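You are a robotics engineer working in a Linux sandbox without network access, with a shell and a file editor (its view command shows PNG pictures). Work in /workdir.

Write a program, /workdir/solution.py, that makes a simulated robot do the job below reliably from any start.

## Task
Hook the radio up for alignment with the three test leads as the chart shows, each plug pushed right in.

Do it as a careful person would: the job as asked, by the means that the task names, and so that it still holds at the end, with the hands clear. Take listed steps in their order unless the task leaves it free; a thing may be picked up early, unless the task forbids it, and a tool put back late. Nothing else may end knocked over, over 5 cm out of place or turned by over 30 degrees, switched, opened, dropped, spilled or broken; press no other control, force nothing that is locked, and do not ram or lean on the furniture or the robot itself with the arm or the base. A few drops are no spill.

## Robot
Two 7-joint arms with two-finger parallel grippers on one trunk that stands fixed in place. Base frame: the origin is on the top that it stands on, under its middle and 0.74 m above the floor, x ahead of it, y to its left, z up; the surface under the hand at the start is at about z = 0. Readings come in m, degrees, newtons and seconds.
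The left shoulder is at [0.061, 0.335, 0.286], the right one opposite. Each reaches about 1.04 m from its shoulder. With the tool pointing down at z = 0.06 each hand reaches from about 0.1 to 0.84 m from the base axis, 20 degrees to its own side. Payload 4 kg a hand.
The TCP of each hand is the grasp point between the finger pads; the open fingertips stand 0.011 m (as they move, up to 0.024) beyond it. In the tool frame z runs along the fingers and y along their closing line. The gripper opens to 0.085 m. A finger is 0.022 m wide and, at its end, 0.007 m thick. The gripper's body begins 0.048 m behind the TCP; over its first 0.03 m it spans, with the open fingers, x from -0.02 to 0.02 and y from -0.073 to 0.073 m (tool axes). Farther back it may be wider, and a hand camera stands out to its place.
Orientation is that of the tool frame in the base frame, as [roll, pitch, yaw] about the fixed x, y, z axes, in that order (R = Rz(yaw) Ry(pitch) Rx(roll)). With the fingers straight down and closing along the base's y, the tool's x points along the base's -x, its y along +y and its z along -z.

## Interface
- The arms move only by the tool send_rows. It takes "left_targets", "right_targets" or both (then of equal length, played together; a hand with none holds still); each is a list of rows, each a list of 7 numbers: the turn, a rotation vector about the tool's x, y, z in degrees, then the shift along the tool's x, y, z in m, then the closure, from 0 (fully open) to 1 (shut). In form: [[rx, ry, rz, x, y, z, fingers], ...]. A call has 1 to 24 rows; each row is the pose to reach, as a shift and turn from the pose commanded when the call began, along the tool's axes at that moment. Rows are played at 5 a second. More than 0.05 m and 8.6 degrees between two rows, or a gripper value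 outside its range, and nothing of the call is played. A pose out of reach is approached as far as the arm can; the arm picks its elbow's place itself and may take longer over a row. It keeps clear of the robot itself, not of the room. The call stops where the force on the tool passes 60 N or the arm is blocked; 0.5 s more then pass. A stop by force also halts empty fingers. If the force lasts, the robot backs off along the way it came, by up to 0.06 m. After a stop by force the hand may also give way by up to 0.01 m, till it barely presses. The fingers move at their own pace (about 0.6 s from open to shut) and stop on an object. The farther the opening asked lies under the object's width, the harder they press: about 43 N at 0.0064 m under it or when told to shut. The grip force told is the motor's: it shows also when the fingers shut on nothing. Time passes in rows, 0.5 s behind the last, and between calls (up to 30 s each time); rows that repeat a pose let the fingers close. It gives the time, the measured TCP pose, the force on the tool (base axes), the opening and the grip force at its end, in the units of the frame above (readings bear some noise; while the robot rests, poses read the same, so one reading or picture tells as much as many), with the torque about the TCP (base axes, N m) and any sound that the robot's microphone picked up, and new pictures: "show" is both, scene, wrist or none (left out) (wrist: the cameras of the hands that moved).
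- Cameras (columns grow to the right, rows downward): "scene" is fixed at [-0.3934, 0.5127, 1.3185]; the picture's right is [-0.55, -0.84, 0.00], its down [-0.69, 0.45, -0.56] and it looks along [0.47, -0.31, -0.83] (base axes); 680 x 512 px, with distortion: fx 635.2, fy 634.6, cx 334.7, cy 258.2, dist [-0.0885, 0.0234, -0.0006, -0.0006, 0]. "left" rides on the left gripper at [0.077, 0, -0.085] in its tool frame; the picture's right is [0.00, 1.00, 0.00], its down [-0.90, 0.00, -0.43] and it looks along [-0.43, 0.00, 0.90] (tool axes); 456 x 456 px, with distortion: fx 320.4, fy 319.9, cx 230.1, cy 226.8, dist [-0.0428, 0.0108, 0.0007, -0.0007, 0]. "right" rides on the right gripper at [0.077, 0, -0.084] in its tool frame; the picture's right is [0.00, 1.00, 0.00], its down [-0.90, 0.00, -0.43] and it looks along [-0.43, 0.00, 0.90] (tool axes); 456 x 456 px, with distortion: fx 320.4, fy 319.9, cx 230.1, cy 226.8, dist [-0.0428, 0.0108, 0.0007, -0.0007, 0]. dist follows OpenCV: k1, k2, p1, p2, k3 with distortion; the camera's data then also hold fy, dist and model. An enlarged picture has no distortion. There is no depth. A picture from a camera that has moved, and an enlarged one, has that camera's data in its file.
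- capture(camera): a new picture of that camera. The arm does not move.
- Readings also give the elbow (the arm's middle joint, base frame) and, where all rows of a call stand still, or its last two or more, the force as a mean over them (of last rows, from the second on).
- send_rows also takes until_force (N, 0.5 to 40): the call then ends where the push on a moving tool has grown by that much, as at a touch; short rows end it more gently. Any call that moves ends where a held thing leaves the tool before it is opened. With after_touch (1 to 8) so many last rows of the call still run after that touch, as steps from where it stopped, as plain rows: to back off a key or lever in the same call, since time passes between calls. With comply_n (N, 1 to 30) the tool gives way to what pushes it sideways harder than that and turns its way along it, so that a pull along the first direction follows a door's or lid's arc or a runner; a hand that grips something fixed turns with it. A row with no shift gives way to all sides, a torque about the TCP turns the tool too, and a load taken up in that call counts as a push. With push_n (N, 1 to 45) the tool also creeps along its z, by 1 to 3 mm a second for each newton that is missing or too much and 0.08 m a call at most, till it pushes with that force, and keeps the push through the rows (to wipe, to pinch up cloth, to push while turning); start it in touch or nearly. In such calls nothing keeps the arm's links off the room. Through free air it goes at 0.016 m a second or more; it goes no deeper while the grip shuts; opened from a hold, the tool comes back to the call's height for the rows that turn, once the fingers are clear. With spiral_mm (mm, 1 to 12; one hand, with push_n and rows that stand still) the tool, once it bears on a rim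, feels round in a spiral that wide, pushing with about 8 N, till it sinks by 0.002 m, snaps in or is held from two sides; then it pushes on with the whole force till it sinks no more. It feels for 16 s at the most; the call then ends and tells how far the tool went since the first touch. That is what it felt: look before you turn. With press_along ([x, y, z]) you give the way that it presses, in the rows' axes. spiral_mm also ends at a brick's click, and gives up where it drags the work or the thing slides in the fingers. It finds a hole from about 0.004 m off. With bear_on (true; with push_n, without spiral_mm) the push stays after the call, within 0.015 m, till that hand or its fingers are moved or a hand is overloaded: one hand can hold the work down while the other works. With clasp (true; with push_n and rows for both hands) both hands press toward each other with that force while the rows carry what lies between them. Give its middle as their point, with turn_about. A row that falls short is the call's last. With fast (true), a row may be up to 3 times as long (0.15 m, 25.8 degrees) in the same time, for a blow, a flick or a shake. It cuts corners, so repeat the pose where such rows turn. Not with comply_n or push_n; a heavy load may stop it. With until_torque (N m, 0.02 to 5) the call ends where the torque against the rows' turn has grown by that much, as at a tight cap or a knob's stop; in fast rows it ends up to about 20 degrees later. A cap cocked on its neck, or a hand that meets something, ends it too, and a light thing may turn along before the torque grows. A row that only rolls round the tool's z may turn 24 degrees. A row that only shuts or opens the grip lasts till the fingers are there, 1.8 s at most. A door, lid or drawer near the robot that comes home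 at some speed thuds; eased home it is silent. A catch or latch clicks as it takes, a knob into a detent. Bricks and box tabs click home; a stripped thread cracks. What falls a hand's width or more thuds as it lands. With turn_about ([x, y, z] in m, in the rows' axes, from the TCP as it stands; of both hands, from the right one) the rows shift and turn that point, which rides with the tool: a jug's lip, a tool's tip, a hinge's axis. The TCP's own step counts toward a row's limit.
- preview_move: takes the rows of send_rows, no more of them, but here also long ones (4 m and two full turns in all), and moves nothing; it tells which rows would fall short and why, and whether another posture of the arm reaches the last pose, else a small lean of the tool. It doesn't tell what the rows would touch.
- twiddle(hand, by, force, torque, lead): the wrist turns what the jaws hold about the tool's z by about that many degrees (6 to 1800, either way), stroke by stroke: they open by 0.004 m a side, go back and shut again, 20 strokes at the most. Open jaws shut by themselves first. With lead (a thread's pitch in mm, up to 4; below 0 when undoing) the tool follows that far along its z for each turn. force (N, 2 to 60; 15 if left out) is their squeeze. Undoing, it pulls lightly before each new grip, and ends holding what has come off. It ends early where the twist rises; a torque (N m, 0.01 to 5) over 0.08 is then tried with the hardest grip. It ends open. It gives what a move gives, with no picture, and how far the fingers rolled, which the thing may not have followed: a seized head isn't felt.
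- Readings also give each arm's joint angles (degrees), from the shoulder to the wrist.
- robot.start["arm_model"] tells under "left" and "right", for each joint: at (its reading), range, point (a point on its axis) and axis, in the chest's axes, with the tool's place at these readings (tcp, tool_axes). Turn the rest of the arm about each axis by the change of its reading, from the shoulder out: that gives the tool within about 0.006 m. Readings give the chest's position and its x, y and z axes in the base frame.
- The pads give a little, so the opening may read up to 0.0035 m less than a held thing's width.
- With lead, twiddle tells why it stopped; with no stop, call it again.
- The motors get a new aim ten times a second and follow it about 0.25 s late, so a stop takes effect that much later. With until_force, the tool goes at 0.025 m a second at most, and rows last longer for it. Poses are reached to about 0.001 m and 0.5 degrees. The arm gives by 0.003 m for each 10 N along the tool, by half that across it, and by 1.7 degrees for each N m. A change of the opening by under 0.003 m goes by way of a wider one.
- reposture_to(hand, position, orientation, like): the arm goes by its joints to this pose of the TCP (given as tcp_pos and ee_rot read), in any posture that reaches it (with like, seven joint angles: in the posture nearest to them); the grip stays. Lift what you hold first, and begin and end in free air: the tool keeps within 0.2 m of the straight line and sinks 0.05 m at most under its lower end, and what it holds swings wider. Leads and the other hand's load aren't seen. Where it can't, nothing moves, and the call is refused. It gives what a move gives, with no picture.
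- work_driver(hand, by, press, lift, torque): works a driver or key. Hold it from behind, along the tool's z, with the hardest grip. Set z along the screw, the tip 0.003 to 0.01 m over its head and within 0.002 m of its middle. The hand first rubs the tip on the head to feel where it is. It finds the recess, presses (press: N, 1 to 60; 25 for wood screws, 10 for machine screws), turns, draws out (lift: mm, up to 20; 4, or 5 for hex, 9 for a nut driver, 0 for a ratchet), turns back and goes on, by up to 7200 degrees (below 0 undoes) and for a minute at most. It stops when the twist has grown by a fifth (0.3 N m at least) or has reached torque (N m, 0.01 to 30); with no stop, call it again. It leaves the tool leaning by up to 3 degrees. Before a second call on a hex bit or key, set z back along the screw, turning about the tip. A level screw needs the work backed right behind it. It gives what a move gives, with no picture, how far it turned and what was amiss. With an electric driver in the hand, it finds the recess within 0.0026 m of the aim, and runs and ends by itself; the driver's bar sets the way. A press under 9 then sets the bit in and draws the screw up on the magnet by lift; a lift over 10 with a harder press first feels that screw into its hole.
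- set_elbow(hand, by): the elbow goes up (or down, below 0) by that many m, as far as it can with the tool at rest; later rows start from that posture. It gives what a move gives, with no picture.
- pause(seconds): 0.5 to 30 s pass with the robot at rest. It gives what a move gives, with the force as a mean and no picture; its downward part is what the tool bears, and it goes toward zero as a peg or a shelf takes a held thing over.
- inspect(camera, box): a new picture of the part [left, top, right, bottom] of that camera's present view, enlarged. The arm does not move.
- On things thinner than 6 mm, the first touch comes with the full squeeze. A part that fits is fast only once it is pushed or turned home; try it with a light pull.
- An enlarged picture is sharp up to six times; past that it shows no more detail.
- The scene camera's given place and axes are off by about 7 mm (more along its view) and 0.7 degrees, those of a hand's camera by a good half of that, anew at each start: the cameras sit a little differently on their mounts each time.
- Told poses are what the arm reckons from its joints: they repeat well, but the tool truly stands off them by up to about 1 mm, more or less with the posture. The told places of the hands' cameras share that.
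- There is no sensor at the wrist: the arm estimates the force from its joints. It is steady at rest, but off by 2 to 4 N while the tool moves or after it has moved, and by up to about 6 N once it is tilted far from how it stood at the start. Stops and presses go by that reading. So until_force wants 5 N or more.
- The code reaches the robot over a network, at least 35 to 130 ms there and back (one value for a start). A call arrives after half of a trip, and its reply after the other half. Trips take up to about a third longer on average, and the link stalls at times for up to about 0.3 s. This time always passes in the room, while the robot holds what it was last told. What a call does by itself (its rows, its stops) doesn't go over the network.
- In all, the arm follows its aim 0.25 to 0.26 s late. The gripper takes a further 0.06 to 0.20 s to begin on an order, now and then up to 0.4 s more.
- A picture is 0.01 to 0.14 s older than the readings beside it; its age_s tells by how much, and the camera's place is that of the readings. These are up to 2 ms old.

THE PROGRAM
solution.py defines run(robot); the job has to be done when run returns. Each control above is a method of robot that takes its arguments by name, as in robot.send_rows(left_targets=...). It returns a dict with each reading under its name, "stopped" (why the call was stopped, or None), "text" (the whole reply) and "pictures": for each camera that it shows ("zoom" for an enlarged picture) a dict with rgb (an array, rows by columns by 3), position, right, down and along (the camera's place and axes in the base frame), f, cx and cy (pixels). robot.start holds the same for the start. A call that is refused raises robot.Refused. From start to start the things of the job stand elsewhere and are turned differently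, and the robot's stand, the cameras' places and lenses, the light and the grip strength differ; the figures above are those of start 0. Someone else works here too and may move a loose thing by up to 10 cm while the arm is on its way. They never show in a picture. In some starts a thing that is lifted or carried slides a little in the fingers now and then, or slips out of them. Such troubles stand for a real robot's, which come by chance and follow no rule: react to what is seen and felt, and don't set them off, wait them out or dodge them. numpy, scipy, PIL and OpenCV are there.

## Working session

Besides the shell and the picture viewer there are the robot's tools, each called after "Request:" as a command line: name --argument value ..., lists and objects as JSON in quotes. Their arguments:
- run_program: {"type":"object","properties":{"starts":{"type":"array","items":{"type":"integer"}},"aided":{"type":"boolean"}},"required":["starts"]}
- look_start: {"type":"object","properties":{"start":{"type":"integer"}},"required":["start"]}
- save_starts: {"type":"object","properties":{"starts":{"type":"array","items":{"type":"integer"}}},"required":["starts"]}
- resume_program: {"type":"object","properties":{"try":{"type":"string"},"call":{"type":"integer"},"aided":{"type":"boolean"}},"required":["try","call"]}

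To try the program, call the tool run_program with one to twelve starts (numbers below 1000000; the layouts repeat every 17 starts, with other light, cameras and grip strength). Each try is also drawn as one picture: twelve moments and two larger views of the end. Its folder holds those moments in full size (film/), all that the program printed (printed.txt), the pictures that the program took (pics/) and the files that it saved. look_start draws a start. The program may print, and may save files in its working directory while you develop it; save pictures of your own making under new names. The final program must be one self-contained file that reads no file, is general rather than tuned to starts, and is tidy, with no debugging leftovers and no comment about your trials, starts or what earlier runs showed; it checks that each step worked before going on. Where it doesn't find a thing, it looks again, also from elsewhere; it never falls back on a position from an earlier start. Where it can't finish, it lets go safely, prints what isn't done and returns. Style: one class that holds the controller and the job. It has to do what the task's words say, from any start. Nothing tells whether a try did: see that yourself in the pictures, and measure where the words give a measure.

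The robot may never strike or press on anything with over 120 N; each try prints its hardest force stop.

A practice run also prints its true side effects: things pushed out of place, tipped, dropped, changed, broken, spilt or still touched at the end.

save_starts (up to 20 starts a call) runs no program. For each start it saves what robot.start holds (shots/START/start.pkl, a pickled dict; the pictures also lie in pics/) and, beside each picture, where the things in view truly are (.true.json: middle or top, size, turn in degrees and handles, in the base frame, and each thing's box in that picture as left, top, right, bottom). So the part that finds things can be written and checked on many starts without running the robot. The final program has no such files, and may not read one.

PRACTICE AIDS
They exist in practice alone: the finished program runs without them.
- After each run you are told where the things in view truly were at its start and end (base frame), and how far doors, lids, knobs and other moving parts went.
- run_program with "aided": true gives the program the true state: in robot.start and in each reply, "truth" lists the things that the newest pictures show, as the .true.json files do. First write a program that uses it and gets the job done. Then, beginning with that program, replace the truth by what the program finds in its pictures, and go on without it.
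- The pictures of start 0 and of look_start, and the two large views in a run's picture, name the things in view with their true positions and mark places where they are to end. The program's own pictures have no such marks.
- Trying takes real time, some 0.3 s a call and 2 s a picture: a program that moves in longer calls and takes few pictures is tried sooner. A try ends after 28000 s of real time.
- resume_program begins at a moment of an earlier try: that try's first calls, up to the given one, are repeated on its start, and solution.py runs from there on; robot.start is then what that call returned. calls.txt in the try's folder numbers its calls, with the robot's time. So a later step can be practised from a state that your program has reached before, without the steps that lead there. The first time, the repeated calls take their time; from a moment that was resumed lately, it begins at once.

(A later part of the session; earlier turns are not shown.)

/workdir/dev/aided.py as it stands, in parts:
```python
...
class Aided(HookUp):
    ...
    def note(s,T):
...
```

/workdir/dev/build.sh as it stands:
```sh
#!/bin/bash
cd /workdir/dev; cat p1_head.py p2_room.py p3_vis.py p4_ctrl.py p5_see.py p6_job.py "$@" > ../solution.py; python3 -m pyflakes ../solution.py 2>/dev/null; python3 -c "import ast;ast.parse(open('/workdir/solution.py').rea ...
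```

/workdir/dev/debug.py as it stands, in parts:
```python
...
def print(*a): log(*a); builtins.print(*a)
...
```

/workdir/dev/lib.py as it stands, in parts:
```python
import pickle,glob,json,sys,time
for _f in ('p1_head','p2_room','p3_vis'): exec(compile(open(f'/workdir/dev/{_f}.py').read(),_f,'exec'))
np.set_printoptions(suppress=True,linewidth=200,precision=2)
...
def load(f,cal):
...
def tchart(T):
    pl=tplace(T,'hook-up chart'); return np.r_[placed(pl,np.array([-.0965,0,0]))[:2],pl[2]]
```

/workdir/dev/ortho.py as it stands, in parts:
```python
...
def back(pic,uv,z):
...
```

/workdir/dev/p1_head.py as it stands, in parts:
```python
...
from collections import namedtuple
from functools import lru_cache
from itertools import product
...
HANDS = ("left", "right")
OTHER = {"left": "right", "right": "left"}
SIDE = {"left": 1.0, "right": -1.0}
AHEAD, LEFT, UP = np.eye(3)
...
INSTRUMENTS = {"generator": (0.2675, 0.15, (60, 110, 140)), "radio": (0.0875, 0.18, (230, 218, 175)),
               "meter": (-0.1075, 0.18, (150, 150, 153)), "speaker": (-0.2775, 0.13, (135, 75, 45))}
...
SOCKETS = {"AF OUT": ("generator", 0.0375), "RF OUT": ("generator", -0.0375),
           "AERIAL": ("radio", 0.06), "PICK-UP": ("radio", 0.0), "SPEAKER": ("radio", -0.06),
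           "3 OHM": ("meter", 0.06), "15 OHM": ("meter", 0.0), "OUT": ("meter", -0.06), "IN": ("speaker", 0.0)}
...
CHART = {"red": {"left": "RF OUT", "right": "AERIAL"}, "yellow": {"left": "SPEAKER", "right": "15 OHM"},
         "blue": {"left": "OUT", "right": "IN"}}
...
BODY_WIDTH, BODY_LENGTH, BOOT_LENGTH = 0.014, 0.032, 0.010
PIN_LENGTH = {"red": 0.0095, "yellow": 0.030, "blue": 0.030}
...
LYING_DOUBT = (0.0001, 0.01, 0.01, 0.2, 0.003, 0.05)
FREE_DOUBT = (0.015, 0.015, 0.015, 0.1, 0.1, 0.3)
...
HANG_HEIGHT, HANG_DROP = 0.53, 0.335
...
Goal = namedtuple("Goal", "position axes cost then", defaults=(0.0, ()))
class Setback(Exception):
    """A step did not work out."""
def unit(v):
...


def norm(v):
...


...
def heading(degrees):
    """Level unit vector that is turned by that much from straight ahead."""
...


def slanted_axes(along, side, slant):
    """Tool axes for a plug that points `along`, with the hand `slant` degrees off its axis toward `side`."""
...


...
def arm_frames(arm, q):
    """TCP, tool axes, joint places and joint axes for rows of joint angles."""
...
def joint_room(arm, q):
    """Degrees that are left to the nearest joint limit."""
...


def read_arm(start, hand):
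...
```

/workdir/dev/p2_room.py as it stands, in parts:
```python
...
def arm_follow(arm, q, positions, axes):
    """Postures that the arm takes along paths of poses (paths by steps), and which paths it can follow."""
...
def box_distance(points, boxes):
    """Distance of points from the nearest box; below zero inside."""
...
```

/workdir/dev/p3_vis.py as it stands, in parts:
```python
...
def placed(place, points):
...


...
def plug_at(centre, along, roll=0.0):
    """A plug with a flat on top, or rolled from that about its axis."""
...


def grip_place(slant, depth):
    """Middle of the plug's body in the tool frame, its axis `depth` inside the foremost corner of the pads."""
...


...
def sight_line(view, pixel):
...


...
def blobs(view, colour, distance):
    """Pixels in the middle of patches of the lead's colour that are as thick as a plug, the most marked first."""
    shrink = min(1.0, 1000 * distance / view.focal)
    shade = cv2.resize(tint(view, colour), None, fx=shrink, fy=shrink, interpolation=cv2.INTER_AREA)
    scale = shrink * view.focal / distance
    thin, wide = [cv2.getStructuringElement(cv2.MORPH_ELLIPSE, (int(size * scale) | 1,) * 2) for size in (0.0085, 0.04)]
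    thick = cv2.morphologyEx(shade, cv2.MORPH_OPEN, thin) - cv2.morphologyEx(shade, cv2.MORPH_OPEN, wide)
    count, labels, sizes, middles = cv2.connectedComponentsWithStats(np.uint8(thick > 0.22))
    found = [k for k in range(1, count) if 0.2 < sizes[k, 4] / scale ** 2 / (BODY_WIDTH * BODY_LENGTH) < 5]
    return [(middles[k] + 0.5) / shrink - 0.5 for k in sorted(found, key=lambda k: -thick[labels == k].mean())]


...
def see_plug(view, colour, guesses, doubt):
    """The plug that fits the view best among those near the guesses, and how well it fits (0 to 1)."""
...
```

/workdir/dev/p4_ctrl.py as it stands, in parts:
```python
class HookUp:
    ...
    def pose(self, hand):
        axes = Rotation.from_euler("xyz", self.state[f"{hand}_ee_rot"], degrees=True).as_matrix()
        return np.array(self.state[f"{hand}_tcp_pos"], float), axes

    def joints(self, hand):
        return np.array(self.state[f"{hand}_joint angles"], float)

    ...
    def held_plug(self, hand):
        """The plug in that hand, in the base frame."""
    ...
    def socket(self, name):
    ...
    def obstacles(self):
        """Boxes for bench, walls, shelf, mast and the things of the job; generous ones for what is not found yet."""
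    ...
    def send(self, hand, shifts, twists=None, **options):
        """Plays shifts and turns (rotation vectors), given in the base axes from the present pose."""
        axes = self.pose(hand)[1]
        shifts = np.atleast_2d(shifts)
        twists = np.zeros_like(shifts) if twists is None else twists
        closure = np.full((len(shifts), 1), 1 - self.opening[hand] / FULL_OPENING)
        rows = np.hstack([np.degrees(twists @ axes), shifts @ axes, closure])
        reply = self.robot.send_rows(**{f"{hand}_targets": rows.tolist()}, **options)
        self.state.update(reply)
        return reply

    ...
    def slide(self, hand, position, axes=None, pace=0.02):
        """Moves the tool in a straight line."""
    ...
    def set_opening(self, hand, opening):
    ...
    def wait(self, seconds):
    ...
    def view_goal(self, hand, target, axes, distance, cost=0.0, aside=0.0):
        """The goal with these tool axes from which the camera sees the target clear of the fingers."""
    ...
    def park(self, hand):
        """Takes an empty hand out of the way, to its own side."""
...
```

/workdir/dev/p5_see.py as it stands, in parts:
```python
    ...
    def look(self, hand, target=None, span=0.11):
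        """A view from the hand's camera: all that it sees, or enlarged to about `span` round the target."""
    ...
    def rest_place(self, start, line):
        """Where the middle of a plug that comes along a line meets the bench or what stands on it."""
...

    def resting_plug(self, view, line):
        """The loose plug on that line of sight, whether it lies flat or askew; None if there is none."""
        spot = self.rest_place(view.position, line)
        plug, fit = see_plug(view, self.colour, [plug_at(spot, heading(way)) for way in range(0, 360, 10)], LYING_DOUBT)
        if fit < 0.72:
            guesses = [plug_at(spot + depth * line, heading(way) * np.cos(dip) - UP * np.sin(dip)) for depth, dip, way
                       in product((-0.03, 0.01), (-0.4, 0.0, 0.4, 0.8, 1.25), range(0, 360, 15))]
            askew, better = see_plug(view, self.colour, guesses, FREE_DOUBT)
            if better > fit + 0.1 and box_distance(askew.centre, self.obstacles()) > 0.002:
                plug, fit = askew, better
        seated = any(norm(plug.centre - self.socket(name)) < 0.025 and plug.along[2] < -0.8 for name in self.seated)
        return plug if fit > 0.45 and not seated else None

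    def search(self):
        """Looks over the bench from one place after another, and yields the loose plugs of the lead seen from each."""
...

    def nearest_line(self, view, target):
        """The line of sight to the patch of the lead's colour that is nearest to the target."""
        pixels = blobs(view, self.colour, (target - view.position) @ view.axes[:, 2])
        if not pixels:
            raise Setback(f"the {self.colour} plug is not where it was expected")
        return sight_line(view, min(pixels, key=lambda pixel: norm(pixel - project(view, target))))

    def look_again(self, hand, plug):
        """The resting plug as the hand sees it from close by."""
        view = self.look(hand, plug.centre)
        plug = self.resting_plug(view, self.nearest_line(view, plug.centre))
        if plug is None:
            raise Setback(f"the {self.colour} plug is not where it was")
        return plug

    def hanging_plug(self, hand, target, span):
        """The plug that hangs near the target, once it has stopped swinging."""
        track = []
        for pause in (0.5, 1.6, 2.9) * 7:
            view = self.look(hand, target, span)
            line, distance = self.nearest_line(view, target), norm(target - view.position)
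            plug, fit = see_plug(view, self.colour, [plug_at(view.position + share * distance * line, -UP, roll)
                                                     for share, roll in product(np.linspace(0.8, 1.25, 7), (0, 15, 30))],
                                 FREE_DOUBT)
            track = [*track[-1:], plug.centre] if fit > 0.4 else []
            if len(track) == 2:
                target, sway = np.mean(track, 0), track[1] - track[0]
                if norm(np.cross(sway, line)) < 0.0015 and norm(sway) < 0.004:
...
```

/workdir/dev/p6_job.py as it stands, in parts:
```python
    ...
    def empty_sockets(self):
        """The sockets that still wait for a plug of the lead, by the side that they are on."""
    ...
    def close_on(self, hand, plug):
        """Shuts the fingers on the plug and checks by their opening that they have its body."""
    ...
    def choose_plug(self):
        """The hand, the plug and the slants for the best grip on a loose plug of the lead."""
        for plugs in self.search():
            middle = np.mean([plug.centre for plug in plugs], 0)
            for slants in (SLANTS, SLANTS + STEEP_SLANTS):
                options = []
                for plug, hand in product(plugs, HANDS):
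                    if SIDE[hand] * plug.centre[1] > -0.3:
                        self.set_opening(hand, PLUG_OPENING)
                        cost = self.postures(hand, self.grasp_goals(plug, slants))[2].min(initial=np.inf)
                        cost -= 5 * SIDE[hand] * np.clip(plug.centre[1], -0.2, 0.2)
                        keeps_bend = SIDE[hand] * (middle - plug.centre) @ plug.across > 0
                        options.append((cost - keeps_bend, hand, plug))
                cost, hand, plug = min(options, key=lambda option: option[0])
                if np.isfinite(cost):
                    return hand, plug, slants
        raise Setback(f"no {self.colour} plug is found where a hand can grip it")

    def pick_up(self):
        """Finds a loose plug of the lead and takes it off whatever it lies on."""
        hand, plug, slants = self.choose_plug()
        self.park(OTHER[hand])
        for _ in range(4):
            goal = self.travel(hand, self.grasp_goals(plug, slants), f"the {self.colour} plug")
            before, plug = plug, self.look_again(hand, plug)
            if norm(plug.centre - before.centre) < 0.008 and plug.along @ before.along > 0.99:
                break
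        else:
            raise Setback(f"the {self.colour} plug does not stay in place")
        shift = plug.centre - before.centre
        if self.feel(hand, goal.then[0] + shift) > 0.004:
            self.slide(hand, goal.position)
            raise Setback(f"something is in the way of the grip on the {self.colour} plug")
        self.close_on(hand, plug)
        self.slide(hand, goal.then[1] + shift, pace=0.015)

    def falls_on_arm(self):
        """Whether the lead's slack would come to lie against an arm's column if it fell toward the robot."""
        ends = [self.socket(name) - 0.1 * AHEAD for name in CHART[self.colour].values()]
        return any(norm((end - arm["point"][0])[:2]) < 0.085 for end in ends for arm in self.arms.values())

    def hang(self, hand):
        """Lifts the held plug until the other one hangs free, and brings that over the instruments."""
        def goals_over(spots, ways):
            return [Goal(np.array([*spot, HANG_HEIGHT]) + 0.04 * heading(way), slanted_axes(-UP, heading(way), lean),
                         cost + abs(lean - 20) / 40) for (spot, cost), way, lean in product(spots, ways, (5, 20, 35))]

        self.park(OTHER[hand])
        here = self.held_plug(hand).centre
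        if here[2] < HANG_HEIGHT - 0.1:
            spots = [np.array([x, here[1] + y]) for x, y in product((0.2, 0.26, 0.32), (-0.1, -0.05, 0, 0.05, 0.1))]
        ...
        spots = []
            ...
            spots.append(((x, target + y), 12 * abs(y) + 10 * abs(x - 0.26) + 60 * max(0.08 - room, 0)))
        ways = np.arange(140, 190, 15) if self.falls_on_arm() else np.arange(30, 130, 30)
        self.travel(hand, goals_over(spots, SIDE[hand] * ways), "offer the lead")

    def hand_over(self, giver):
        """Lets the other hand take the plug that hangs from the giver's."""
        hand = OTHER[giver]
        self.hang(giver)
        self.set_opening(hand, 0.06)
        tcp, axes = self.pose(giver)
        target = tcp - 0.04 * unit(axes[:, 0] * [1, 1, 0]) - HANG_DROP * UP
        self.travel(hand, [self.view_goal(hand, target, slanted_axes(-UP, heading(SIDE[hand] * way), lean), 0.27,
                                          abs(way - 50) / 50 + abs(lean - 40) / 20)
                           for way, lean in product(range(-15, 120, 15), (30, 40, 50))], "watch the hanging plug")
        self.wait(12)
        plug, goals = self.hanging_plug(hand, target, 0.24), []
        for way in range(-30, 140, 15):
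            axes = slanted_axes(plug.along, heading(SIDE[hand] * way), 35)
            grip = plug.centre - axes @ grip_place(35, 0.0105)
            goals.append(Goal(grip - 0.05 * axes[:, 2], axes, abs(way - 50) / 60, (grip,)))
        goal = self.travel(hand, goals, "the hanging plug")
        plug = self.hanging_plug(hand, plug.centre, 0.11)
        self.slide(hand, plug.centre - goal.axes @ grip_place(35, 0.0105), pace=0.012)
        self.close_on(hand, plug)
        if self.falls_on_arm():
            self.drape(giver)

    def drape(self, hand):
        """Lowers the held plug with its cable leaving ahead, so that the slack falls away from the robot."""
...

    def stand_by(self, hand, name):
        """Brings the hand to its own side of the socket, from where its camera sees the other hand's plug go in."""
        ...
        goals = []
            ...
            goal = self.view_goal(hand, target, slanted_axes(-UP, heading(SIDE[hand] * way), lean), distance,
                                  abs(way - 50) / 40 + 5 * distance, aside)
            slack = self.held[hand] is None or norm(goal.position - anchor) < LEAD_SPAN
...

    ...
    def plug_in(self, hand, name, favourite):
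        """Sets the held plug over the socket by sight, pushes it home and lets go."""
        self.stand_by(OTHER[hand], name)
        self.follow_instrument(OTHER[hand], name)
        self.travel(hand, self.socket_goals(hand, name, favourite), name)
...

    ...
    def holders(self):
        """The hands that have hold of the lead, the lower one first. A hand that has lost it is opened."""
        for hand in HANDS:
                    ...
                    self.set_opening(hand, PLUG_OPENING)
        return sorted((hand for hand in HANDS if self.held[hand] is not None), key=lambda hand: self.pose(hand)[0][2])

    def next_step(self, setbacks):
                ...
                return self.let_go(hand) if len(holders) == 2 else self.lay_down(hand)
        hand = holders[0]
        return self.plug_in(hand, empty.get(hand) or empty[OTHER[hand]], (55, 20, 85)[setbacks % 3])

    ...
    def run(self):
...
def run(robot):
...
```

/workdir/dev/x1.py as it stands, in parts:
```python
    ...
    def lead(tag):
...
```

View /workdir/dev/v.png

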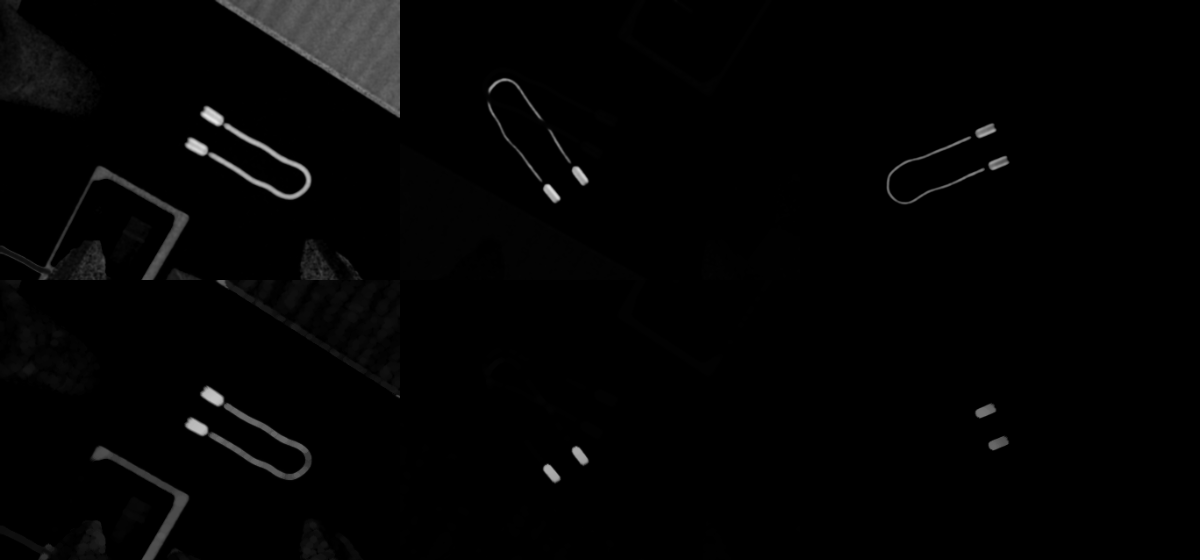

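```bash
cd /workdir/dev; cat > ed.py <<'E'
def sub(f,a,b,n=1):
    s=open('/workdir/dev/'+f).read(); assert s.count(a)>=1,(f,a[:60]); assert n==0 or s.count(a)==n,(f,s.count(a),a[:60]); open('/workdir/dev/'+f,'w').write(s.replace(a,b))
def func(f,name,text):
    import re
    s=open('/workdir/dev/'+f).read(); m=re.search(r'^( *)def '+name+r'\(',s,re.M); ind=m.group(1)
    e=re.search(r'\n+(?= {0,%d}\S)'%len(ind),s[m.end():]); end=m.end()+e.start() if e else len(s)-1
    if text.strip(): s=s[:m.start()]+text.strip('\n')+s[end:]
    else: s=s[:m.start()].rstrip('\n')+s[end:]
    open('/workdir/dev/'+f,'w').write(s)
E
python3 - <<'E'
from ed import *
sub('p3_vis.py','''    count, labels, sizes, middles = cv2.connectedComponentsWithStats(np.uint8(thick > 0.22))
    found = [k for k in range(1, count) if 0.2 < sizes[k, 4] / scale ** 2 / (BODY_WIDTH * BODY_LENGTH) < 5]
    return [(middles[k] + 0.5) / shrink - 0.5 for k in sorted(found, key=lambda k: -thick[labels == k].mean())]
''','''    found = []
    for level in (0.6, 0.45, 0.33, 0.22, 0.15):
        _, labels, sizes, middles = cv2.connectedComponentsWithStats(np.uint8(thick > level))
        areas = sizes[:, 4] / (scale ** 2 * BODY_WIDTH * BODY_LENGTH)
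        taken = {0, *(labels[int(y), int(x)] for x, y in found)}
        found += [middles[k] for k in np.argsort(np.abs(areas - 1)) if k not in taken and 0.25 < areas[k] < 3.5]
    return [(middle + 0.5) / shrink - 0.5 for middle in found]
''')
func('p5_see.py','resting_plug','''
    def resting_plug(self, view, line):
        """The loose plug on that line of sight, whether it lies flat or askew; None if there is none."""
        spot = self.rest_place(view.position, line)
        plug, fit = see_plug(view, self.colour, [plug_at(spot, heading(way)) for way in range(0, 360, 10)], LYING_DOUBT)
        if fit < 0.65:
            guesses = [plug_at(spot + depth * line, heading(way) * np.cos(dip) - UP * np.sin(dip)) for depth, dip, way
                       in product((-0.03, 0.01), (-0.4, 0.0, 0.4, 0.8, 1.25), range(0, 360, 15))]
            askew, better = see_plug(view, self.colour, guesses, FREE_DOUBT)
            if better - 0.1 > fit and box_distance(askew.centre, self.obstacles()) > 0.002:
                plug, fit = askew, better - 0.1
        seated = any(norm(plug.centre - self.socket(name)) < 0.025 and plug.along[2] < -0.8 for name in self.seated)
        return plug if fit > 0.45 and not seated else None
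''')
func('p5_see.py','nearest_line','''
    def lines_near(self, view, target):
        """Lines of sight to the patches of the lead's colour that are most marked and nearest to the target."""
        distance = (target - view.position) @ view.axes[:, 2]
        lines = [sight_line(view, pixel) for pixel in blobs(view, self.colour, distance)]
        costs = [0.015 * rank + norm(np.cross(line, target - view.position)) for rank, line in enumerate(lines)]
        return [lines[k] for k in np.argsort(costs)[:3]]
''')
func('p5_see.py','look_again','''
    def look_again(self, hand, plug):
        """The resting plug as the hand sees it from close by."""
        view = self.look(hand, plug.centre)
        for line in self.lines_near(view, plug.centre):
            plug = self.resting_plug(view, line)
            if plug is not None:
                return plug
        raise Setback(f"the {self.colour} plug is not where it was")

    def upright_plug(self, view, target):
        """The plug that points down near the target; None if there is none."""
        distances = norm(target - view.position) * np.linspace(0.8, 1.25, 7)
        for line in self.lines_near(view, target):
            guesses = [plug_at(view.position + far * line, -UP, roll) for far, roll in product(distances, (0, 15, 30))]
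            plug, fit = see_plug(view, self.colour, guesses, FREE_DOUBT)
            if fit > 0.35:
                return plug
        return None
''')
func('p5_see.py','hanging_plug','''
    def hanging_plug(self, hand, target, span, sway):
        """The plug that hangs near the target, once it moves by less than `sway` from one look to the next."""
        track, misses = [], 0
        for pause in (0, 0.5, 0, 1.9) * 8:
            view = self.look(hand, target, span)
            plug = self.upright_plug(view, target)
            if plug is None:
                misses += 1
                if misses > 2:
                    raise Setback(f"no {self.colour} plug is seen hanging")
            else:
                track = [*track[-2:], plug.centre]
                target = np.mean(track, 0)
                if len(track) == 3 and (np.ptp(track @ view.axes, axis=0) < sway * np.array([1, 1, 3])).all():
                    return plug._replace(centre=target)
            if pause:
                self.wait(pause)
        raise Setback(f"the hanging {self.colour} plug does not come to rest")
''')
sub('p6_job.py','''                        keeps_bend = SIDE[hand] * (middle - plug.centre) @ plug.across > 0
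                        options.append((cost - keeps_bend, hand, plug))
                cost, hand, plug = min(options, key=lambda option: option[0])''','''                        # The bend that a lead has from lying decides which way its slack tends to fall in the end.
                        falls_ahead = SIDE[hand] * np.cross(plug.along, middle - plug.centre)[2] > 0
                        options.append((cost - 3 * falls_ahead, hand, plug))
                cost, hand, plug = min(options, key=lambda option: option[0])''')
func('p6_job.py','falls_on_arm','''
    def first_hand(self):
        """The hand on whose side the lead's sockets are. It plugs in first, as the other has room to lean back."""
        return "left" if sum(self.socket(name)[1] for name in CHART[self.colour].values()) > 0 else "right"
''')
sub('p6_job.py','''                         cost + abs(lean - 20) / 40) for''','''                         cost + abs(lean - 20) / 40)
                    for''')
sub('p6_job.py','''        ways = np.arange(140, 190, 15) if self.falls_on_arm() else np.arange(30, 130, 30)
        self.travel(hand, goals_over(spots, SIDE[hand] * ways), "offer the lead")''','''        self.travel(hand, goals_over(spots, SIDE[hand] * np.arange(60, 130, 15)), "offer the lead")''')
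func('p6_job.py','hand_over','''
    def hand_over(self, giver):
        """Lets the other hand take the plug that hangs from the giver's."""
        hand = OTHER[giver]
        favourite = 45 if hand == self.first_hand() else 80
        self.hang(giver)
        self.set_opening(hand, 0.06)
        tcp, axes = self.pose(giver)
        target = tcp - 0.04 * unit(axes[:, 0] * [1, 1, 0]) - HANG_DROP * UP
        self.travel(hand, [self.view_goal(hand, target, slanted_axes(-UP, heading(SIDE[hand] * way), lean), 0.27,
                                          abs(way - favourite) / 30 + abs(lean - 40) / 20)
                           for way, lean in product(range(-15, 120, 15), (30, 40, 50))], "watch the hanging plug")
        plug, goals = self.hanging_plug(hand, target, 0.24, 0.008), []
        for way in range(-30, 140, 15):
            axes = slanted_axes(plug.along, heading(SIDE[hand] * way), 35)
            grip = plug.centre - axes @ grip_place(35, 0.009)
            goals.append(Goal(grip - 0.05 * axes[:, 2], axes, abs(way - favourite) / 40, (grip,)))
        goal = self.travel(hand, goals, "the hanging plug")
        plug = self.hanging_plug(hand, plug.centre, 0.11, 0.002)
        self.slide(hand, plug.centre - goal.axes @ grip_place(35, 0.009), pace=0.012)
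        self.close_on(hand, plug)
        if giver == self.first_hand():
            self.stand_by(giver, CHART[self.colour][hand], 50)
''')
func('p6_job.py','drape','''
    def drape(self, hand, name):
        """Draws the lead out ahead of its seated plug, so that its slack falls away from the robot."""
        anchor, goals = self.anchor(hand), []
        side = np.sign(self.socket(name)[1] - anchor[1])
        for ahead, aside, way, lean in product((0.1, 0.14, 0.18), (0.1, 0.14), range(60, 160, 15), (15, 30)):
            axes = slanted_axes(-UP, heading(SIDE[hand] * way), lean)
            goals.append(Goal(anchor + [ahead, side * aside, 0.1], axes, abs(way - 120) / 50 + 30 * (0.18 - ahead)))
        self.travel(hand, goals, "lay out the slack")
''')
sub('p6_job.py','def stand_by(self, hand, name):','def stand_by(self, hand, name, favourite):')
sub('p6_job.py','abs(way - 50) / 40 + 5 * distance','abs(way - favourite) / 40 + 5 * distance')
sub('p6_job.py','''        self.stand_by(OTHER[hand], name)
''','''        if len(self.empty_sockets()) == 1:
            with suppress(Setback):
                self.drape(hand, name)
        self.stand_by(OTHER[hand], name, max(25, 105 - favourite))
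''')
sub('p6_job.py','''the lead, the lower one first. A hand''','''the lead. A hand''')
sub('p6_job.py','''        return sorted((hand for hand in HANDS if self.held[hand] is not None), key=lambda hand: self.pose(hand)[0][2])''','''        return [hand for hand in HANDS if self.held[hand] is not None]''')
sub('p6_job.py','''        hand = holders[0]
        return self.plug_in(hand, empty.get(hand) or empty[OTHER[hand]], (55, 20, 85)[setbacks % 3])''','''        hand, ways = (self.first_hand(), (50, 20, 80)) if len(holders) == 2 else (holders[0], (110, 80, 40))
        return self.plug_in(hand, empty.get(hand) or empty[OTHER[hand]], ways[setbacks % 3])''')
sub('p1_head.py','from functools','from contextlib import suppress\nfrom functools')
E
cat > mock.py <<'E'
import sys,pickle,json,time,numpy as np
for _f in 'p1_head p2_room p3_vis p4_ctrl p5_see p6_job'.split(): exec(compile(open(f'/workdir/dev/{_f}.py').read(),_f+'.py','exec'))
np.set_printoptions(suppress=True,precision=3,linewidth=200)
Rot=Rotation; V='-v' in sys.argv
class M:
    class Refused(Exception): pass
    def __init__(s,i):
        s.start=pickle.load(open(f'/workdir/shots/{i%17}/start.pkl','rb')); s.arms={h:read_arm(s.start,h) for h in HANDS}; s.st=dict(s.start)
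        th={}
        for c in ['scene','left','right']:
            for t in json.load(open(f'/workdir/shots/{i%17}/pics/000_{c}.true.json'))['things']: th[(t['name'],tuple(t['centre']))]=t
        s.T=list(th.values()); s.st['text']='snap'; s.st['stopped']=None
    def set(s,h,q):
        p,R,_,_=arm_frames(s.arms[h],q); s.st[h+'_tcp_pos']=p[0].round(4).tolist(); s.st[h+'_ee_rot']=Rot.from_matrix(R[0]).as_euler('xyz',degrees=True).tolist(); s.st[h+'_joint angles']=np.ravel(q).round(2).tolist()
    def send_rows(s,**k):
        for h in HANDS:
            if h+'_targets' in k:
                r=np.array(k[h+'_targets']); q=np.array(s.st[h+'_joint angles']); p,R,_,_=arm_frames(s.arms[h],q)
                d=np.diff(np.vstack([np.zeros(7),r]),axis=0); assert len(r)<=24 and norm(d[:,3:6]).max()<.05 and norm(d[:,:3]).max()<8.6,(len(r),norm(d[:,3:6]).max(),norm(d[:,:3]).max())
                T,ok=arm_follow(s.arms[h],q,(p+r[:,3:6]@R[0].T)[None],(R[0]@Rot.from_rotvec(r[:,:3],degrees=True).as_matrix())[None]); s.set(h,T[0,-1]); s.st[h+'_width']=max(.014,.085*(1-r[-1,6])); s.st['time']=round(s.st['time']+len(r)/5+.6,1)
                if joint_room(s.arms[h],T).min()<1: print('   LIMIT')
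        return s.st
    def reposture_to(s,hand,position,orientation,like): s.set(hand,np.array(like)); s.st['time']+=3; return s.st
    def pause(s,**k): return s.st
class K(HookUp):
    def travel(s,hand,goals,what):
        try: g=super().travel(hand,goals,what)
        except Setback: s.note.append('NOWAY:'+what); raise
        A=s.pose(hand)[1]; way=SIDE[hand]*np.degrees(np.arctan2(A[1,0],A[0,0]))
        if V: print(f"  {s.state['time']} {hand} {what} {s.pose(hand)[0]} way {way:.0f} q {s.joints(hand).round().astype(int)}")
        if what in SOCKETS or what.startswith(('offer','the hanging','watch ','lay')) and 'the hanging' not in what[2:]: s.note.append(f"{what.replace('watch ','w')[:5]}{way:.0f}")
        return g
    def survey(s):
        s.note=[]
        for t in s.robot.T:
            pl=np.array([*t['centre'][:2],t.get('yaw',0)+90])
            if t['name']=='hook-up chart': s.chart=np.r_[placed(pl,np.array([-.0965,0,0]))[:2],pl[2]]
            for k in INSTRUMENTS:
                if k in t['name']: s.board=np.r_[placed(pl,-LEFT*INSTRUMENTS[k][0])[:2],pl[2]]
        for k in INSTRUMENTS: s.places[k]=np.r_[placed(s.board,LEFT*INSTRUMENTS[k][0])[:2],s.board[2]]
    def search(s):
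        hand='right' if s.colour=='blue' else 'left'; s.park(OTHER[hand]); s.note.append('|')
        P=[plug_at(np.array(t['centre'])-heading(t['yaw']+270)*(PIN_LENGTH[s.colour]-.01)/2,heading(t['yaw']+270)) for t in s.robot.T if t['name']==s.colour+' plug']
        if len(P)<2: P=[plug_at(np.array([.25,s.board[1]+SIDE[hand]*y,.007]),-AHEAD) for y in (.45,.505)]
        s.P=P
        yield P
    def look_again(s,h,p): s.note.append('out' if SIDE[h]*p.centre[1]==max(SIDE[h]*q.centre[1] for q in s.P) else 'INNER'); return p
    def hanging_plug(s,h,t,*a): return plug_at(t,-UP)
    def grips_well(s,h): return True
    def follow_instrument(s,*a): pass
    def sight_plug(s,h,n): return s.socket(n)
    def seat(s,*a): return True
    def check_over(s,*a): pass
    def push_home(s,h,mouth):
        s.slide(h,s.pose(h)[0]-UP*(s.held_plug(h).centre[2]-.016-mouth[2])); return True,True
for i in [int(a) for a in sys.argv[1:] if a.isdigit()]:
    k=K(M(i)); k.run(); print(i,f'{k.board[1]:.2f}',k.state['time'],' '.join(k.note))
E
(python3 mock.py 11 0 1 2 3 4 5 6 7 > /tmp/a & python3 mock.py 8 9 10 12 13 14 15 16 > /tmp/b; wait); cat /tmp/a /tmp/b | grep -v "All six"
```

```text
Traceback (most recent call last):
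  File "/workdir/dev/mock.py", line 2, in <module>
    for _f in 'p1_head p2_room p3_vis p4_ctrl p5_see p6_job'.split(): exec(compile(open(f'/workdir/dev/{_f}.py').read(),_f+'.py','exec'))
                                                                           ~~~~~~~^^^^^^^^^^^^^^^^^^^^^^^^^^^^^^^^^^^^^^^^^^^^^^^^^^^^^^
  File "p5_see.py", line 4
    def look(self, hand, target=None, span=0.11):
IndentationError: unexpected indent
Traceback (most recent call last):
  File "/workdir/dev/mock.py", line 2, in <module>
    for _f in 'p1_head p2_room p3_vis p4_ctrl p5_see p6_job'.split(): exec(compile(open(f'/workdir/dev/{_f}.py').read(),_f+'.py','exec'))
                                                                           ~~~~~~~^^^^^^^^^^^^^^^^^^^^^^^^^^^^^^^^^^^^^^^^^^^^^^^^^^^^^^
  File "p5_see.py", line 4
    def look(self, hand, target=None, span=0.11):
IndentationError: unexpected indent
```

```bash
cd /workdir/dev; sed -i "2s|.*|exec(compile(''.join(open(f'/workdir/dev/{_f}.py').read() for _f in 'p1_head p2_room p3_vis p4_ctrl p5_see p6_job'.split()),'/workdir/solution.py','exec'))|" mock.py; ./build.sh debug.py; cat > all.sh <<'E'
cd /workdir/dev; export OMP_NUM_THREADS=1 OPENBLAS_NUM_THREADS=1; (python3 mock.py 11 0 1 2 3 4 5 6 7 > /tmp/a 2>&1 & python3 mock.py 8 9 10 12 13 14 15 16 > /tmp/b 2>&1; wait); cat /tmp/a /tmp/b | grep -v "All six" | uniq -c | cut -c5-
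E
time bash all.sh
```

```text
1416 ../solution.py
  7 Setback: the left hand finds no way to offer the lead.
  1 11 -0.11 289.8 | out NOWAY:offer the lead NOWAY:offer the lead NOWAY:offer the lead NOWAY:offer the lead NOWAY:offer the lead NOWAY:offer the lead NOWAY:offer the lead lay t-90 | out offer120 the h105 wOUT45 wIN60 IN50 lay o120 wOUT30 OUT100 | out offer120 the h45 w15 O60 15 OH-0 lay o120 wSPEA30 SPEAK50 | out offer105 the h60 wAERI45 wRF O45 RF OU20 lay o90 wAERI30 AERIA30
  4 Setback: the left hand finds no way to offer the lead.
  5 Setback: the left hand finds no way to watch 15 OHM.
  1 0 -0.11 245.4 | out NOWAY:offer the lead NOWAY:offer the lead NOWAY:offer the lead NOWAY:offer the lead offer75 the h75 wAERI45 wRF O90 RF OU20 lay o105 wAERI30 AERIA50 | out offer120 the h75 wOUT45 wIN60 IN50 lay o90 wOUT30 OUT90 | out offer120 the h45 NOWAY:watch 15 OHM NOWAY:watch 15 OHM NOWAY:watch 15 OHM NOWAY:watch 15 OHM NOWAY:watch 15 OHM w15 O30 15 OH10 lay o120 wSPEA75 SPEAK30
  7 Setback: the right hand finds no way to offer the lead.
  1 1 -0.12 269.0 | out offer120 the h60 wAERI45 wRF O45 RF OU20 lay o90 wAERI30 AERIA40 | out NOWAY:offer the lead NOWAY:offer the lead NOWAY:offer the lead NOWAY:offer the lead NOWAY:offer the lead NOWAY:offer the lead NOWAY:offer the lead lay t180 | out offer90 the h45 w15 O60 15 OH10 lay o105 wSPEA30 SPEAK30 | out offer120 the h75 wOUT30 wIN45 IN50 lay o90 wOUT30 OUT90
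  1 2 0.06 236.2 | out offer120 the h75 wAERI45 wRF O60 RF OU30 lay o120 wAERI30 AERIA110 | out offer120 the h75 wOUT45 wIN60 IN20 lay o120 wOUT30 OUT60 | out offer90 the h60 w15 O45 wSPEA45 SPEAK30 lay o120 w15 O30 15 OH10
  7 Setback: the right hand finds no way to offer the lead.
  7 Setback: the right hand finds no way to 15 OHM.
  7 Setback: the right hand finds no way to offer the lead.
  7 Setback: the left hand finds no way to offer the lead.
  1 Not done: yellow plug in SPEAKER, yellow plug in 15 OHM, blue plug in OUT, blue plug in IN
  1 3 -0.01 273.6 | out offer120 the h75 wAERI45 wRF O60 RF OU20 lay o120 wAERI30 AERIA70 | out NOWAY:offer the lead NOWAY:offer the lead NOWAY:offer the lead NOWAY:offer the lead NOWAY:offer the lead NOWAY:offer the lead NOWAY:offer the lead lay t-180 | out offer105 the h45 w15 O60 NOWAY:15 OHM w15 O75 NOWAY:15 OHM w15 O45 NOWAY:15 OHM w15 O45 NOWAY:15 OHM w15 O75 NOWAY:15 OHM w15 O45 NOWAY:15 OHM w15 O45 NOWAY:15 OHM lay t-135 lay t135 | out NOWAY:offer the lead NOWAY:offer the lead NOWAY:offer the lead NOWAY:offer the lead NOWAY:offer the lead NOWAY:offer the lead NOWAY:offer the lead lay t-180 | out NOWAY:offer the lead NOWAY:offer the lead NOWAY:offer the lead NOWAY:offer the lead NOWAY:offer the lead NOWAY:offer the lead NOWAY:offer the lead lay t-90
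  7 Setback: the right hand finds no way to offer the lead.
  7 Setback: the right hand finds no way to 15 OHM.
  7 Setback: the right hand finds no way to offer the lead.
  7 Setback: the right hand finds no way to 15 OHM.
  1 Not done: yellow plug in SPEAKER, yellow plug in 15 OHM, blue plug in OUT, blue plug in IN
  1 4 -0.01 304.2 | out offer120 the h75 wAERI45 wRF O60 RF OU20 lay o120 wAERI30 AERIA70 | out NOWAY:offer the lead NOWAY:offer the lead NOWAY:offer the lead NOWAY:offer the lead NOWAY:offer the lead NOWAY:offer the lead NOWAY:offer the lead lay t180 | out offer90 the h45 w15 O60 NOWAY:15 OHM w15 O75 NOWAY:15 OHM w15 O45 NOWAY:15 OHM w15 O45 NOWAY:15 OHM w15 O75 NOWAY:15 OHM w15 O45 NOWAY:15 OHM w15 O45 NOWAY:15 OHM NOWAY:lay the plug down lay t180 | out NOWAY:offer the lead NOWAY:offer the lead NOWAY:offer the lead NOWAY:offer the lead NOWAY:offer the lead NOWAY:offer the lead NOWAY:offer the lead lay t-180 | out offer90 the h45 w15 O60 NOWAY:15 OHM w15 O75 NOWAY:15 OHM w15 O45 NOWAY:15 OHM w15 O45 NOWAY:15 OHM w15 O75 NOWAY:15 OHM w15 O45 NOWAY:15 OHM w15 O45 NOWAY:15 OHM NOWAY:lay the plug down lay t180
 14 Setback: the left hand finds no way to offer the lead.
  1 Not done: yellow plug in SPEAKER, yellow plug in 15 OHM
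  1 5 0.01 228.6 | out offer120 the h75 wAERI45 wRF O60 RF OU10 lay o120 wAERI30 AERIA100 | out offer120 the h75 wOUT45 wIN60 IN20 lay o120 wOUT30 OUT110 | out NOWAY:offer the lead NOWAY:offer the lead NOWAY:offer the lead NOWAY:offer the lead NOWAY:offer the lead NOWAY:offer the lead NOWAY:offer the lead lay t-180 | out NOWAY:offer the lead NOWAY:offer the lead NOWAY:offer the lead NOWAY:offer the lead NOWAY:offer the lead NOWAY:offer the lead NOWAY:offer the lead lay t180
  1 Setback: the left hand finds no way to watch AERIAL.
  2 Setback: the right hand finds no way to offer the lead.
  1 Setback: the right hand finds no way to watch OUT.
  4 Setback: the right hand finds no way to IN.
  1 Setback: the left hand finds no way to offer the lead.
  7 Setback: the left hand finds no way to OUT.
  1 Not done: blue plug in OUT
  1 6 0.12 348.2 | out offer105 the h75 NOWAY:watch AERIAL wRF O30 RF OU20 lay o120 wAERI30 AERIA80 | out NOWAY:offer the lead NOWAY:offer the lead offer120 the h60 NOWAY:watch OUT wIN45 NOWAY:IN wIN75 NOWAY:IN wIN30 NOWAY:IN wIN45 NOWAY:IN lay t-135 lay t135 | out NOWAY:offer the lead offer90 the h60 w15 O45 wSPEA90 SPEAK20 lay o105 w15 O30 15 OH50 | out offer105 the h90 wOUT45 wIN75 IN20 lay o90 wOUT30 NOWAY:OUT lay o105 wOUT30 NOWAY:OUT lay o105 wOUT30 NOWAY:OUT lay o105 wOUT30 NOWAY:OUT lay o105 wOUT30 NOWAY:OUT lay o105 wOUT30 NOWAY:OUT lay o105 wOUT30 NOWAY:OUT NOWAY:lay the plug down
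  2 Setback: the right hand finds no way to 15 OHM.
  1 7 0.12 246.6 | out offer120 the h75 wAERI45 wRF O60 RF OU50 lay o120 wAERI30 AERIA100 | out offer105 the h75 wOUT45 wIN60 IN30 lay o105 wOUT30 OUT50 | out offer90 the h75 w15 O45 wSPEA75 SPEAK30 lay o105 w15 O30 NOWAY:15 OHM lay o105 w15 O30 NOWAY:15 OHM lay o105 w15 O45 15 OH10
  2 Setback: the left hand finds no way to offer the lead.
  1 8 0.08 238.4 | out offer90 the h75 wAERI45 wRF O60 RF OU40 lay o120 wAERI30 AERIA100 | out offer105 the h75 wOUT45 wIN60 IN20 lay o105 wOUT30 OUT60 | out NOWAY:offer the lead NOWAY:offer the lead offer75 the h75 w15 O45 wSPEA30 SPEAK20 lay o120 w15 O45 15 OH10
  7 Setback: the left hand finds no way to offer the lead.
  1 9 -0.08 269.8 | out NOWAY:offer the lead NOWAY:offer the lead NOWAY:offer the lead NOWAY:offer the lead NOWAY:offer the lead NOWAY:offer the lead NOWAY:offer the lead lay t-90 | out offer120 the h75 wOUT45 wIN60 IN50 lay o90 wOUT30 OUT90 | out offer90 the h45 w15 O60 15 OH-10 lay o105 wSPEA30 SPEAK50 | out offer120 the h75 wAERI45 wRF O45 RF OU30 lay o120 wAERI30 AERIA40
  7 Setback: the left hand finds no way to offer the lead.
  1 Setback: the right hand finds no way to watch OUT.
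  6 Setback: the left hand finds no way to watch IN.
  1 Setback: the right hand finds no way to watch OUT.
  6 Setback: the left hand finds no way to watch IN.
  1 Not done: blue plug in OUT, blue plug in IN
  1 10 -0.21 327.8 | out NOWAY:offer the lead NOWAY:offer the lead NOWAY:offer the lead NOWAY:offer the lead NOWAY:offer the lead NOWAY:offer the lead NOWAY:offer the lead lay t135 | out offer90 the h60 NOWAY:watch OUT NOWAY:watch IN NOWAY:watch IN NOWAY:watch IN NOWAY:watch IN NOWAY:watch IN NOWAY:watch IN lay t-135 lay t-180 | out offer120 the h45 w15 O90 15 OH40 lay o120 wSPEA30 SPEAK110 | out offer90 the h45 wAERI60 AERIA30 lay o120 wRF O30 RF OU40 | out offer120 the h75 NOWAY:watch OUT NOWAY:watch IN NOWAY:watch IN NOWAY:watch IN NOWAY:watch IN NOWAY:watch IN NOWAY:watch IN NOWAY:lay the plug down lay t-180
  1 Setback: the right hand finds no way to watch OUT.
  6 Setback: the left hand finds no way to watch IN.
  1 Setback: the left hand finds no way to offer the lead.
  1 Setback: the left hand finds no way to watch 15 OHM.
  1 Setback: the right hand finds no way to watch OUT.
  6 Setback: the left hand finds no way to watch IN.
  1 Not done: blue plug in OUT, blue plug in IN
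  1 12 -0.20 314.8 | out offer120 the h45 wAERI45 AERIA30 lay o120 wRF O30 RF OU40 | out offer120 the h75 NOWAY:watch OUT NOWAY:watch IN NOWAY:watch IN NOWAY:watch IN NOWAY:watch IN NOWAY:watch IN NOWAY:watch IN lay t-90 lay t180 | out NOWAY:offer the lead offer120 the h45 NOWAY:watch 15 OHM w15 O60 15 OH30 lay o90 wSPEA45 SPEAK30 | out offer120 the h75 NOWAY:watch OUT NOWAY:watch IN NOWAY:watch IN NOWAY:watch IN NOWAY:watch IN NOWAY:watch IN NOWAY:watch IN lay t-135 lay t-180
  7 Setback: the left hand finds no way to RF OUT.
  7 Setback: the left hand finds no way to SPEAKER.
  7 Setback: the left hand finds no way to RF OUT.
  7 Setback: the left hand finds no way to SPEAKER.
  1 Not done: red plug in RF OUT, red plug in AERIAL, yellow plug in SPEAKER
  1 13 -0.00 339.6 | out offer120 the h75 wAERI45 wRF O60 NOWAY:RF OUT wRF O75 NOWAY:RF OUT wRF O30 NOWAY:RF OUT wRF O45 NOWAY:RF OUT wRF O75 NOWAY:RF OUT wRF O30 NOWAY:RF OUT wRF O45 NOWAY:RF OUT lay t-135 NOWAY:lay the plug down | INNER offer120 the h75 wOUT45 wIN60 IN40 lay o105 wOUT30 OUT70 | out offer90 the h45 w15 O60 15 OH-10 lay o105 wSPEA30 NOWAY:SPEAKER lay o105 wSPEA30 NOWAY:SPEAKER lay o105 wSPEA45 NOWAY:SPEAKER lay o120 wSPEA30 NOWAY:SPEAKER lay o120 wSPEA30 NOWAY:SPEAKER lay o120 wSPEA45 NOWAY:SPEAKER lay o120 wSPEA30 NOWAY:SPEAKER NOWAY:lay the plug down | out offer120 the h75 wAERI45 wRF O60 NOWAY:RF OUT wRF O75 NOWAY:RF OUT wRF O30 NOWAY:RF OUT wRF O45 NOWAY:RF OUT wRF O75 NOWAY:RF OUT wRF O30 NOWAY:RF OUT wRF O45 NOWAY:RF OUT lay t-135 NOWAY:lay the plug down | out lay o120 wSPEA30 NOWAY:SPEAKER lay o120 wSPEA30 NOWAY:SPEAKER lay o120 wSPEA45 NOWAY:SPEAKER lay o120 wSPEA30 NOWAY:SPEAKER lay o120 wSPEA30 NOWAY:SPEAKER lay o120 wSPEA45 NOWAY:SPEAKER lay o120 wSPEA30 NOWAY:SPEAKER NOWAY:lay the plug down
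  7 Setback: the left hand finds no way to offer the lead.
  1 14 -0.09 257.6 | out NOWAY:offer the lead NOWAY:offer the lead NOWAY:offer the lead NOWAY:offer the lead NOWAY:offer the lead NOWAY:offer the lead NOWAY:offer the lead lay t-90 | out offer120 the h75 wOUT45 wIN45 IN50 lay o90 wOUT30 OUT50 | out offer120 the h45 w15 O90 15 OH-10 lay o120 wSPEA30 SPEAK50 | out offer90 the h75 wAERI45 wRF O45 RF OU20 lay o120 wAERI30 AERIA30
  7 Setback: the left hand finds no way to offer the lead.
  1 15 -0.09 268.4 | out NOWAY:offer the lead NOWAY:offer the lead NOWAY:offer the lead NOWAY:offer the lead NOWAY:offer the lead NOWAY:offer the lead NOWAY:offer the lead lay t-90 | INNER offer120 the h75 wOUT45 wIN60 IN50 lay o105 wOUT30 OUT90 | out offer90 the h45 w15 O60 15 OH-10 lay o105 wSPEA30 SPEAK50 | out offer120 the h75 wAERI45 wRF O45 RF OU30 lay o120 wAERI30 AERIA30
  1 Setback: the left hand finds no way to offer the lead.
  1 16 -0.08 226.4 | out NOWAY:offer the lead offer75 the h75 wAERI45 wRF O90 RF OU20 lay o120 wAERI30 AERIA50 | out offer120 the h75 wOUT45 wIN60 IN50 lay o90 wOUT30 OUT90 | out offer75 the h45 w15 O60 15 OH-10 lay o105 wSPEA30 SPEAK30
real	4m48.186s
user	7m58.638s
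sys	0m16.480s
```

```bash
cd /workdir/dev; python3 - <<'E'
import pickle
s=pickle.load(open('../shots/0/start.pkl','rb')); print(s['arm_model']['left']['range'],s['arm_model']['right']['range'])
E
grep -i repost ../runs/013_start11/calls.txt | head -5 | cut -c1-250; sed -n 3,9p ../runs/013_start11/calls.txt | cut -c1-100; python3 mock.py 11 -v | head -8
```

```text
[[-175.0, 175.0], [-126.0, 126.0], [-175.0, 175.0], [2.0, 145.0], [-175.0, 175.0], [-117.0, 117.0], [-175.0, 175.0]] [[-175.0, 175.0], [-126.0, 126.0], [-175.0, 175.0], [2.0, 145.0], [-175.0, 175.0], [-117.0, 117.0], [-175.0, 175.0]]
3 5.8 s send_rows
4 6.1 s inspect
5 13.3 s send_rows
6 16.9 s send_rows
7 20.1 s send_rows
8 20.2 s inspect
9 20.3 s inspect
  4.6 right its rest [ 0.3  -0.45  0.34] way -90 q [-38  -5 -10 105  -1  80 118]
  11.6 left the red plug [0.327 0.487 0.068] way 158 q [-35  70 -51  93  50 105 164]
  25.8 left lift the lead [0.32  0.453 0.53 ] way -90 q [-79 -16 -61  79  19  97 112]
Setback: the left hand finds no way to offer the lead.
Setback: the left hand finds no way to offer the lead.
Setback: the left hand finds no way to offer the lead.
Setback: the left hand finds no way to offer the lead.
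Setback: the left hand finds no way to offer the lead.
```

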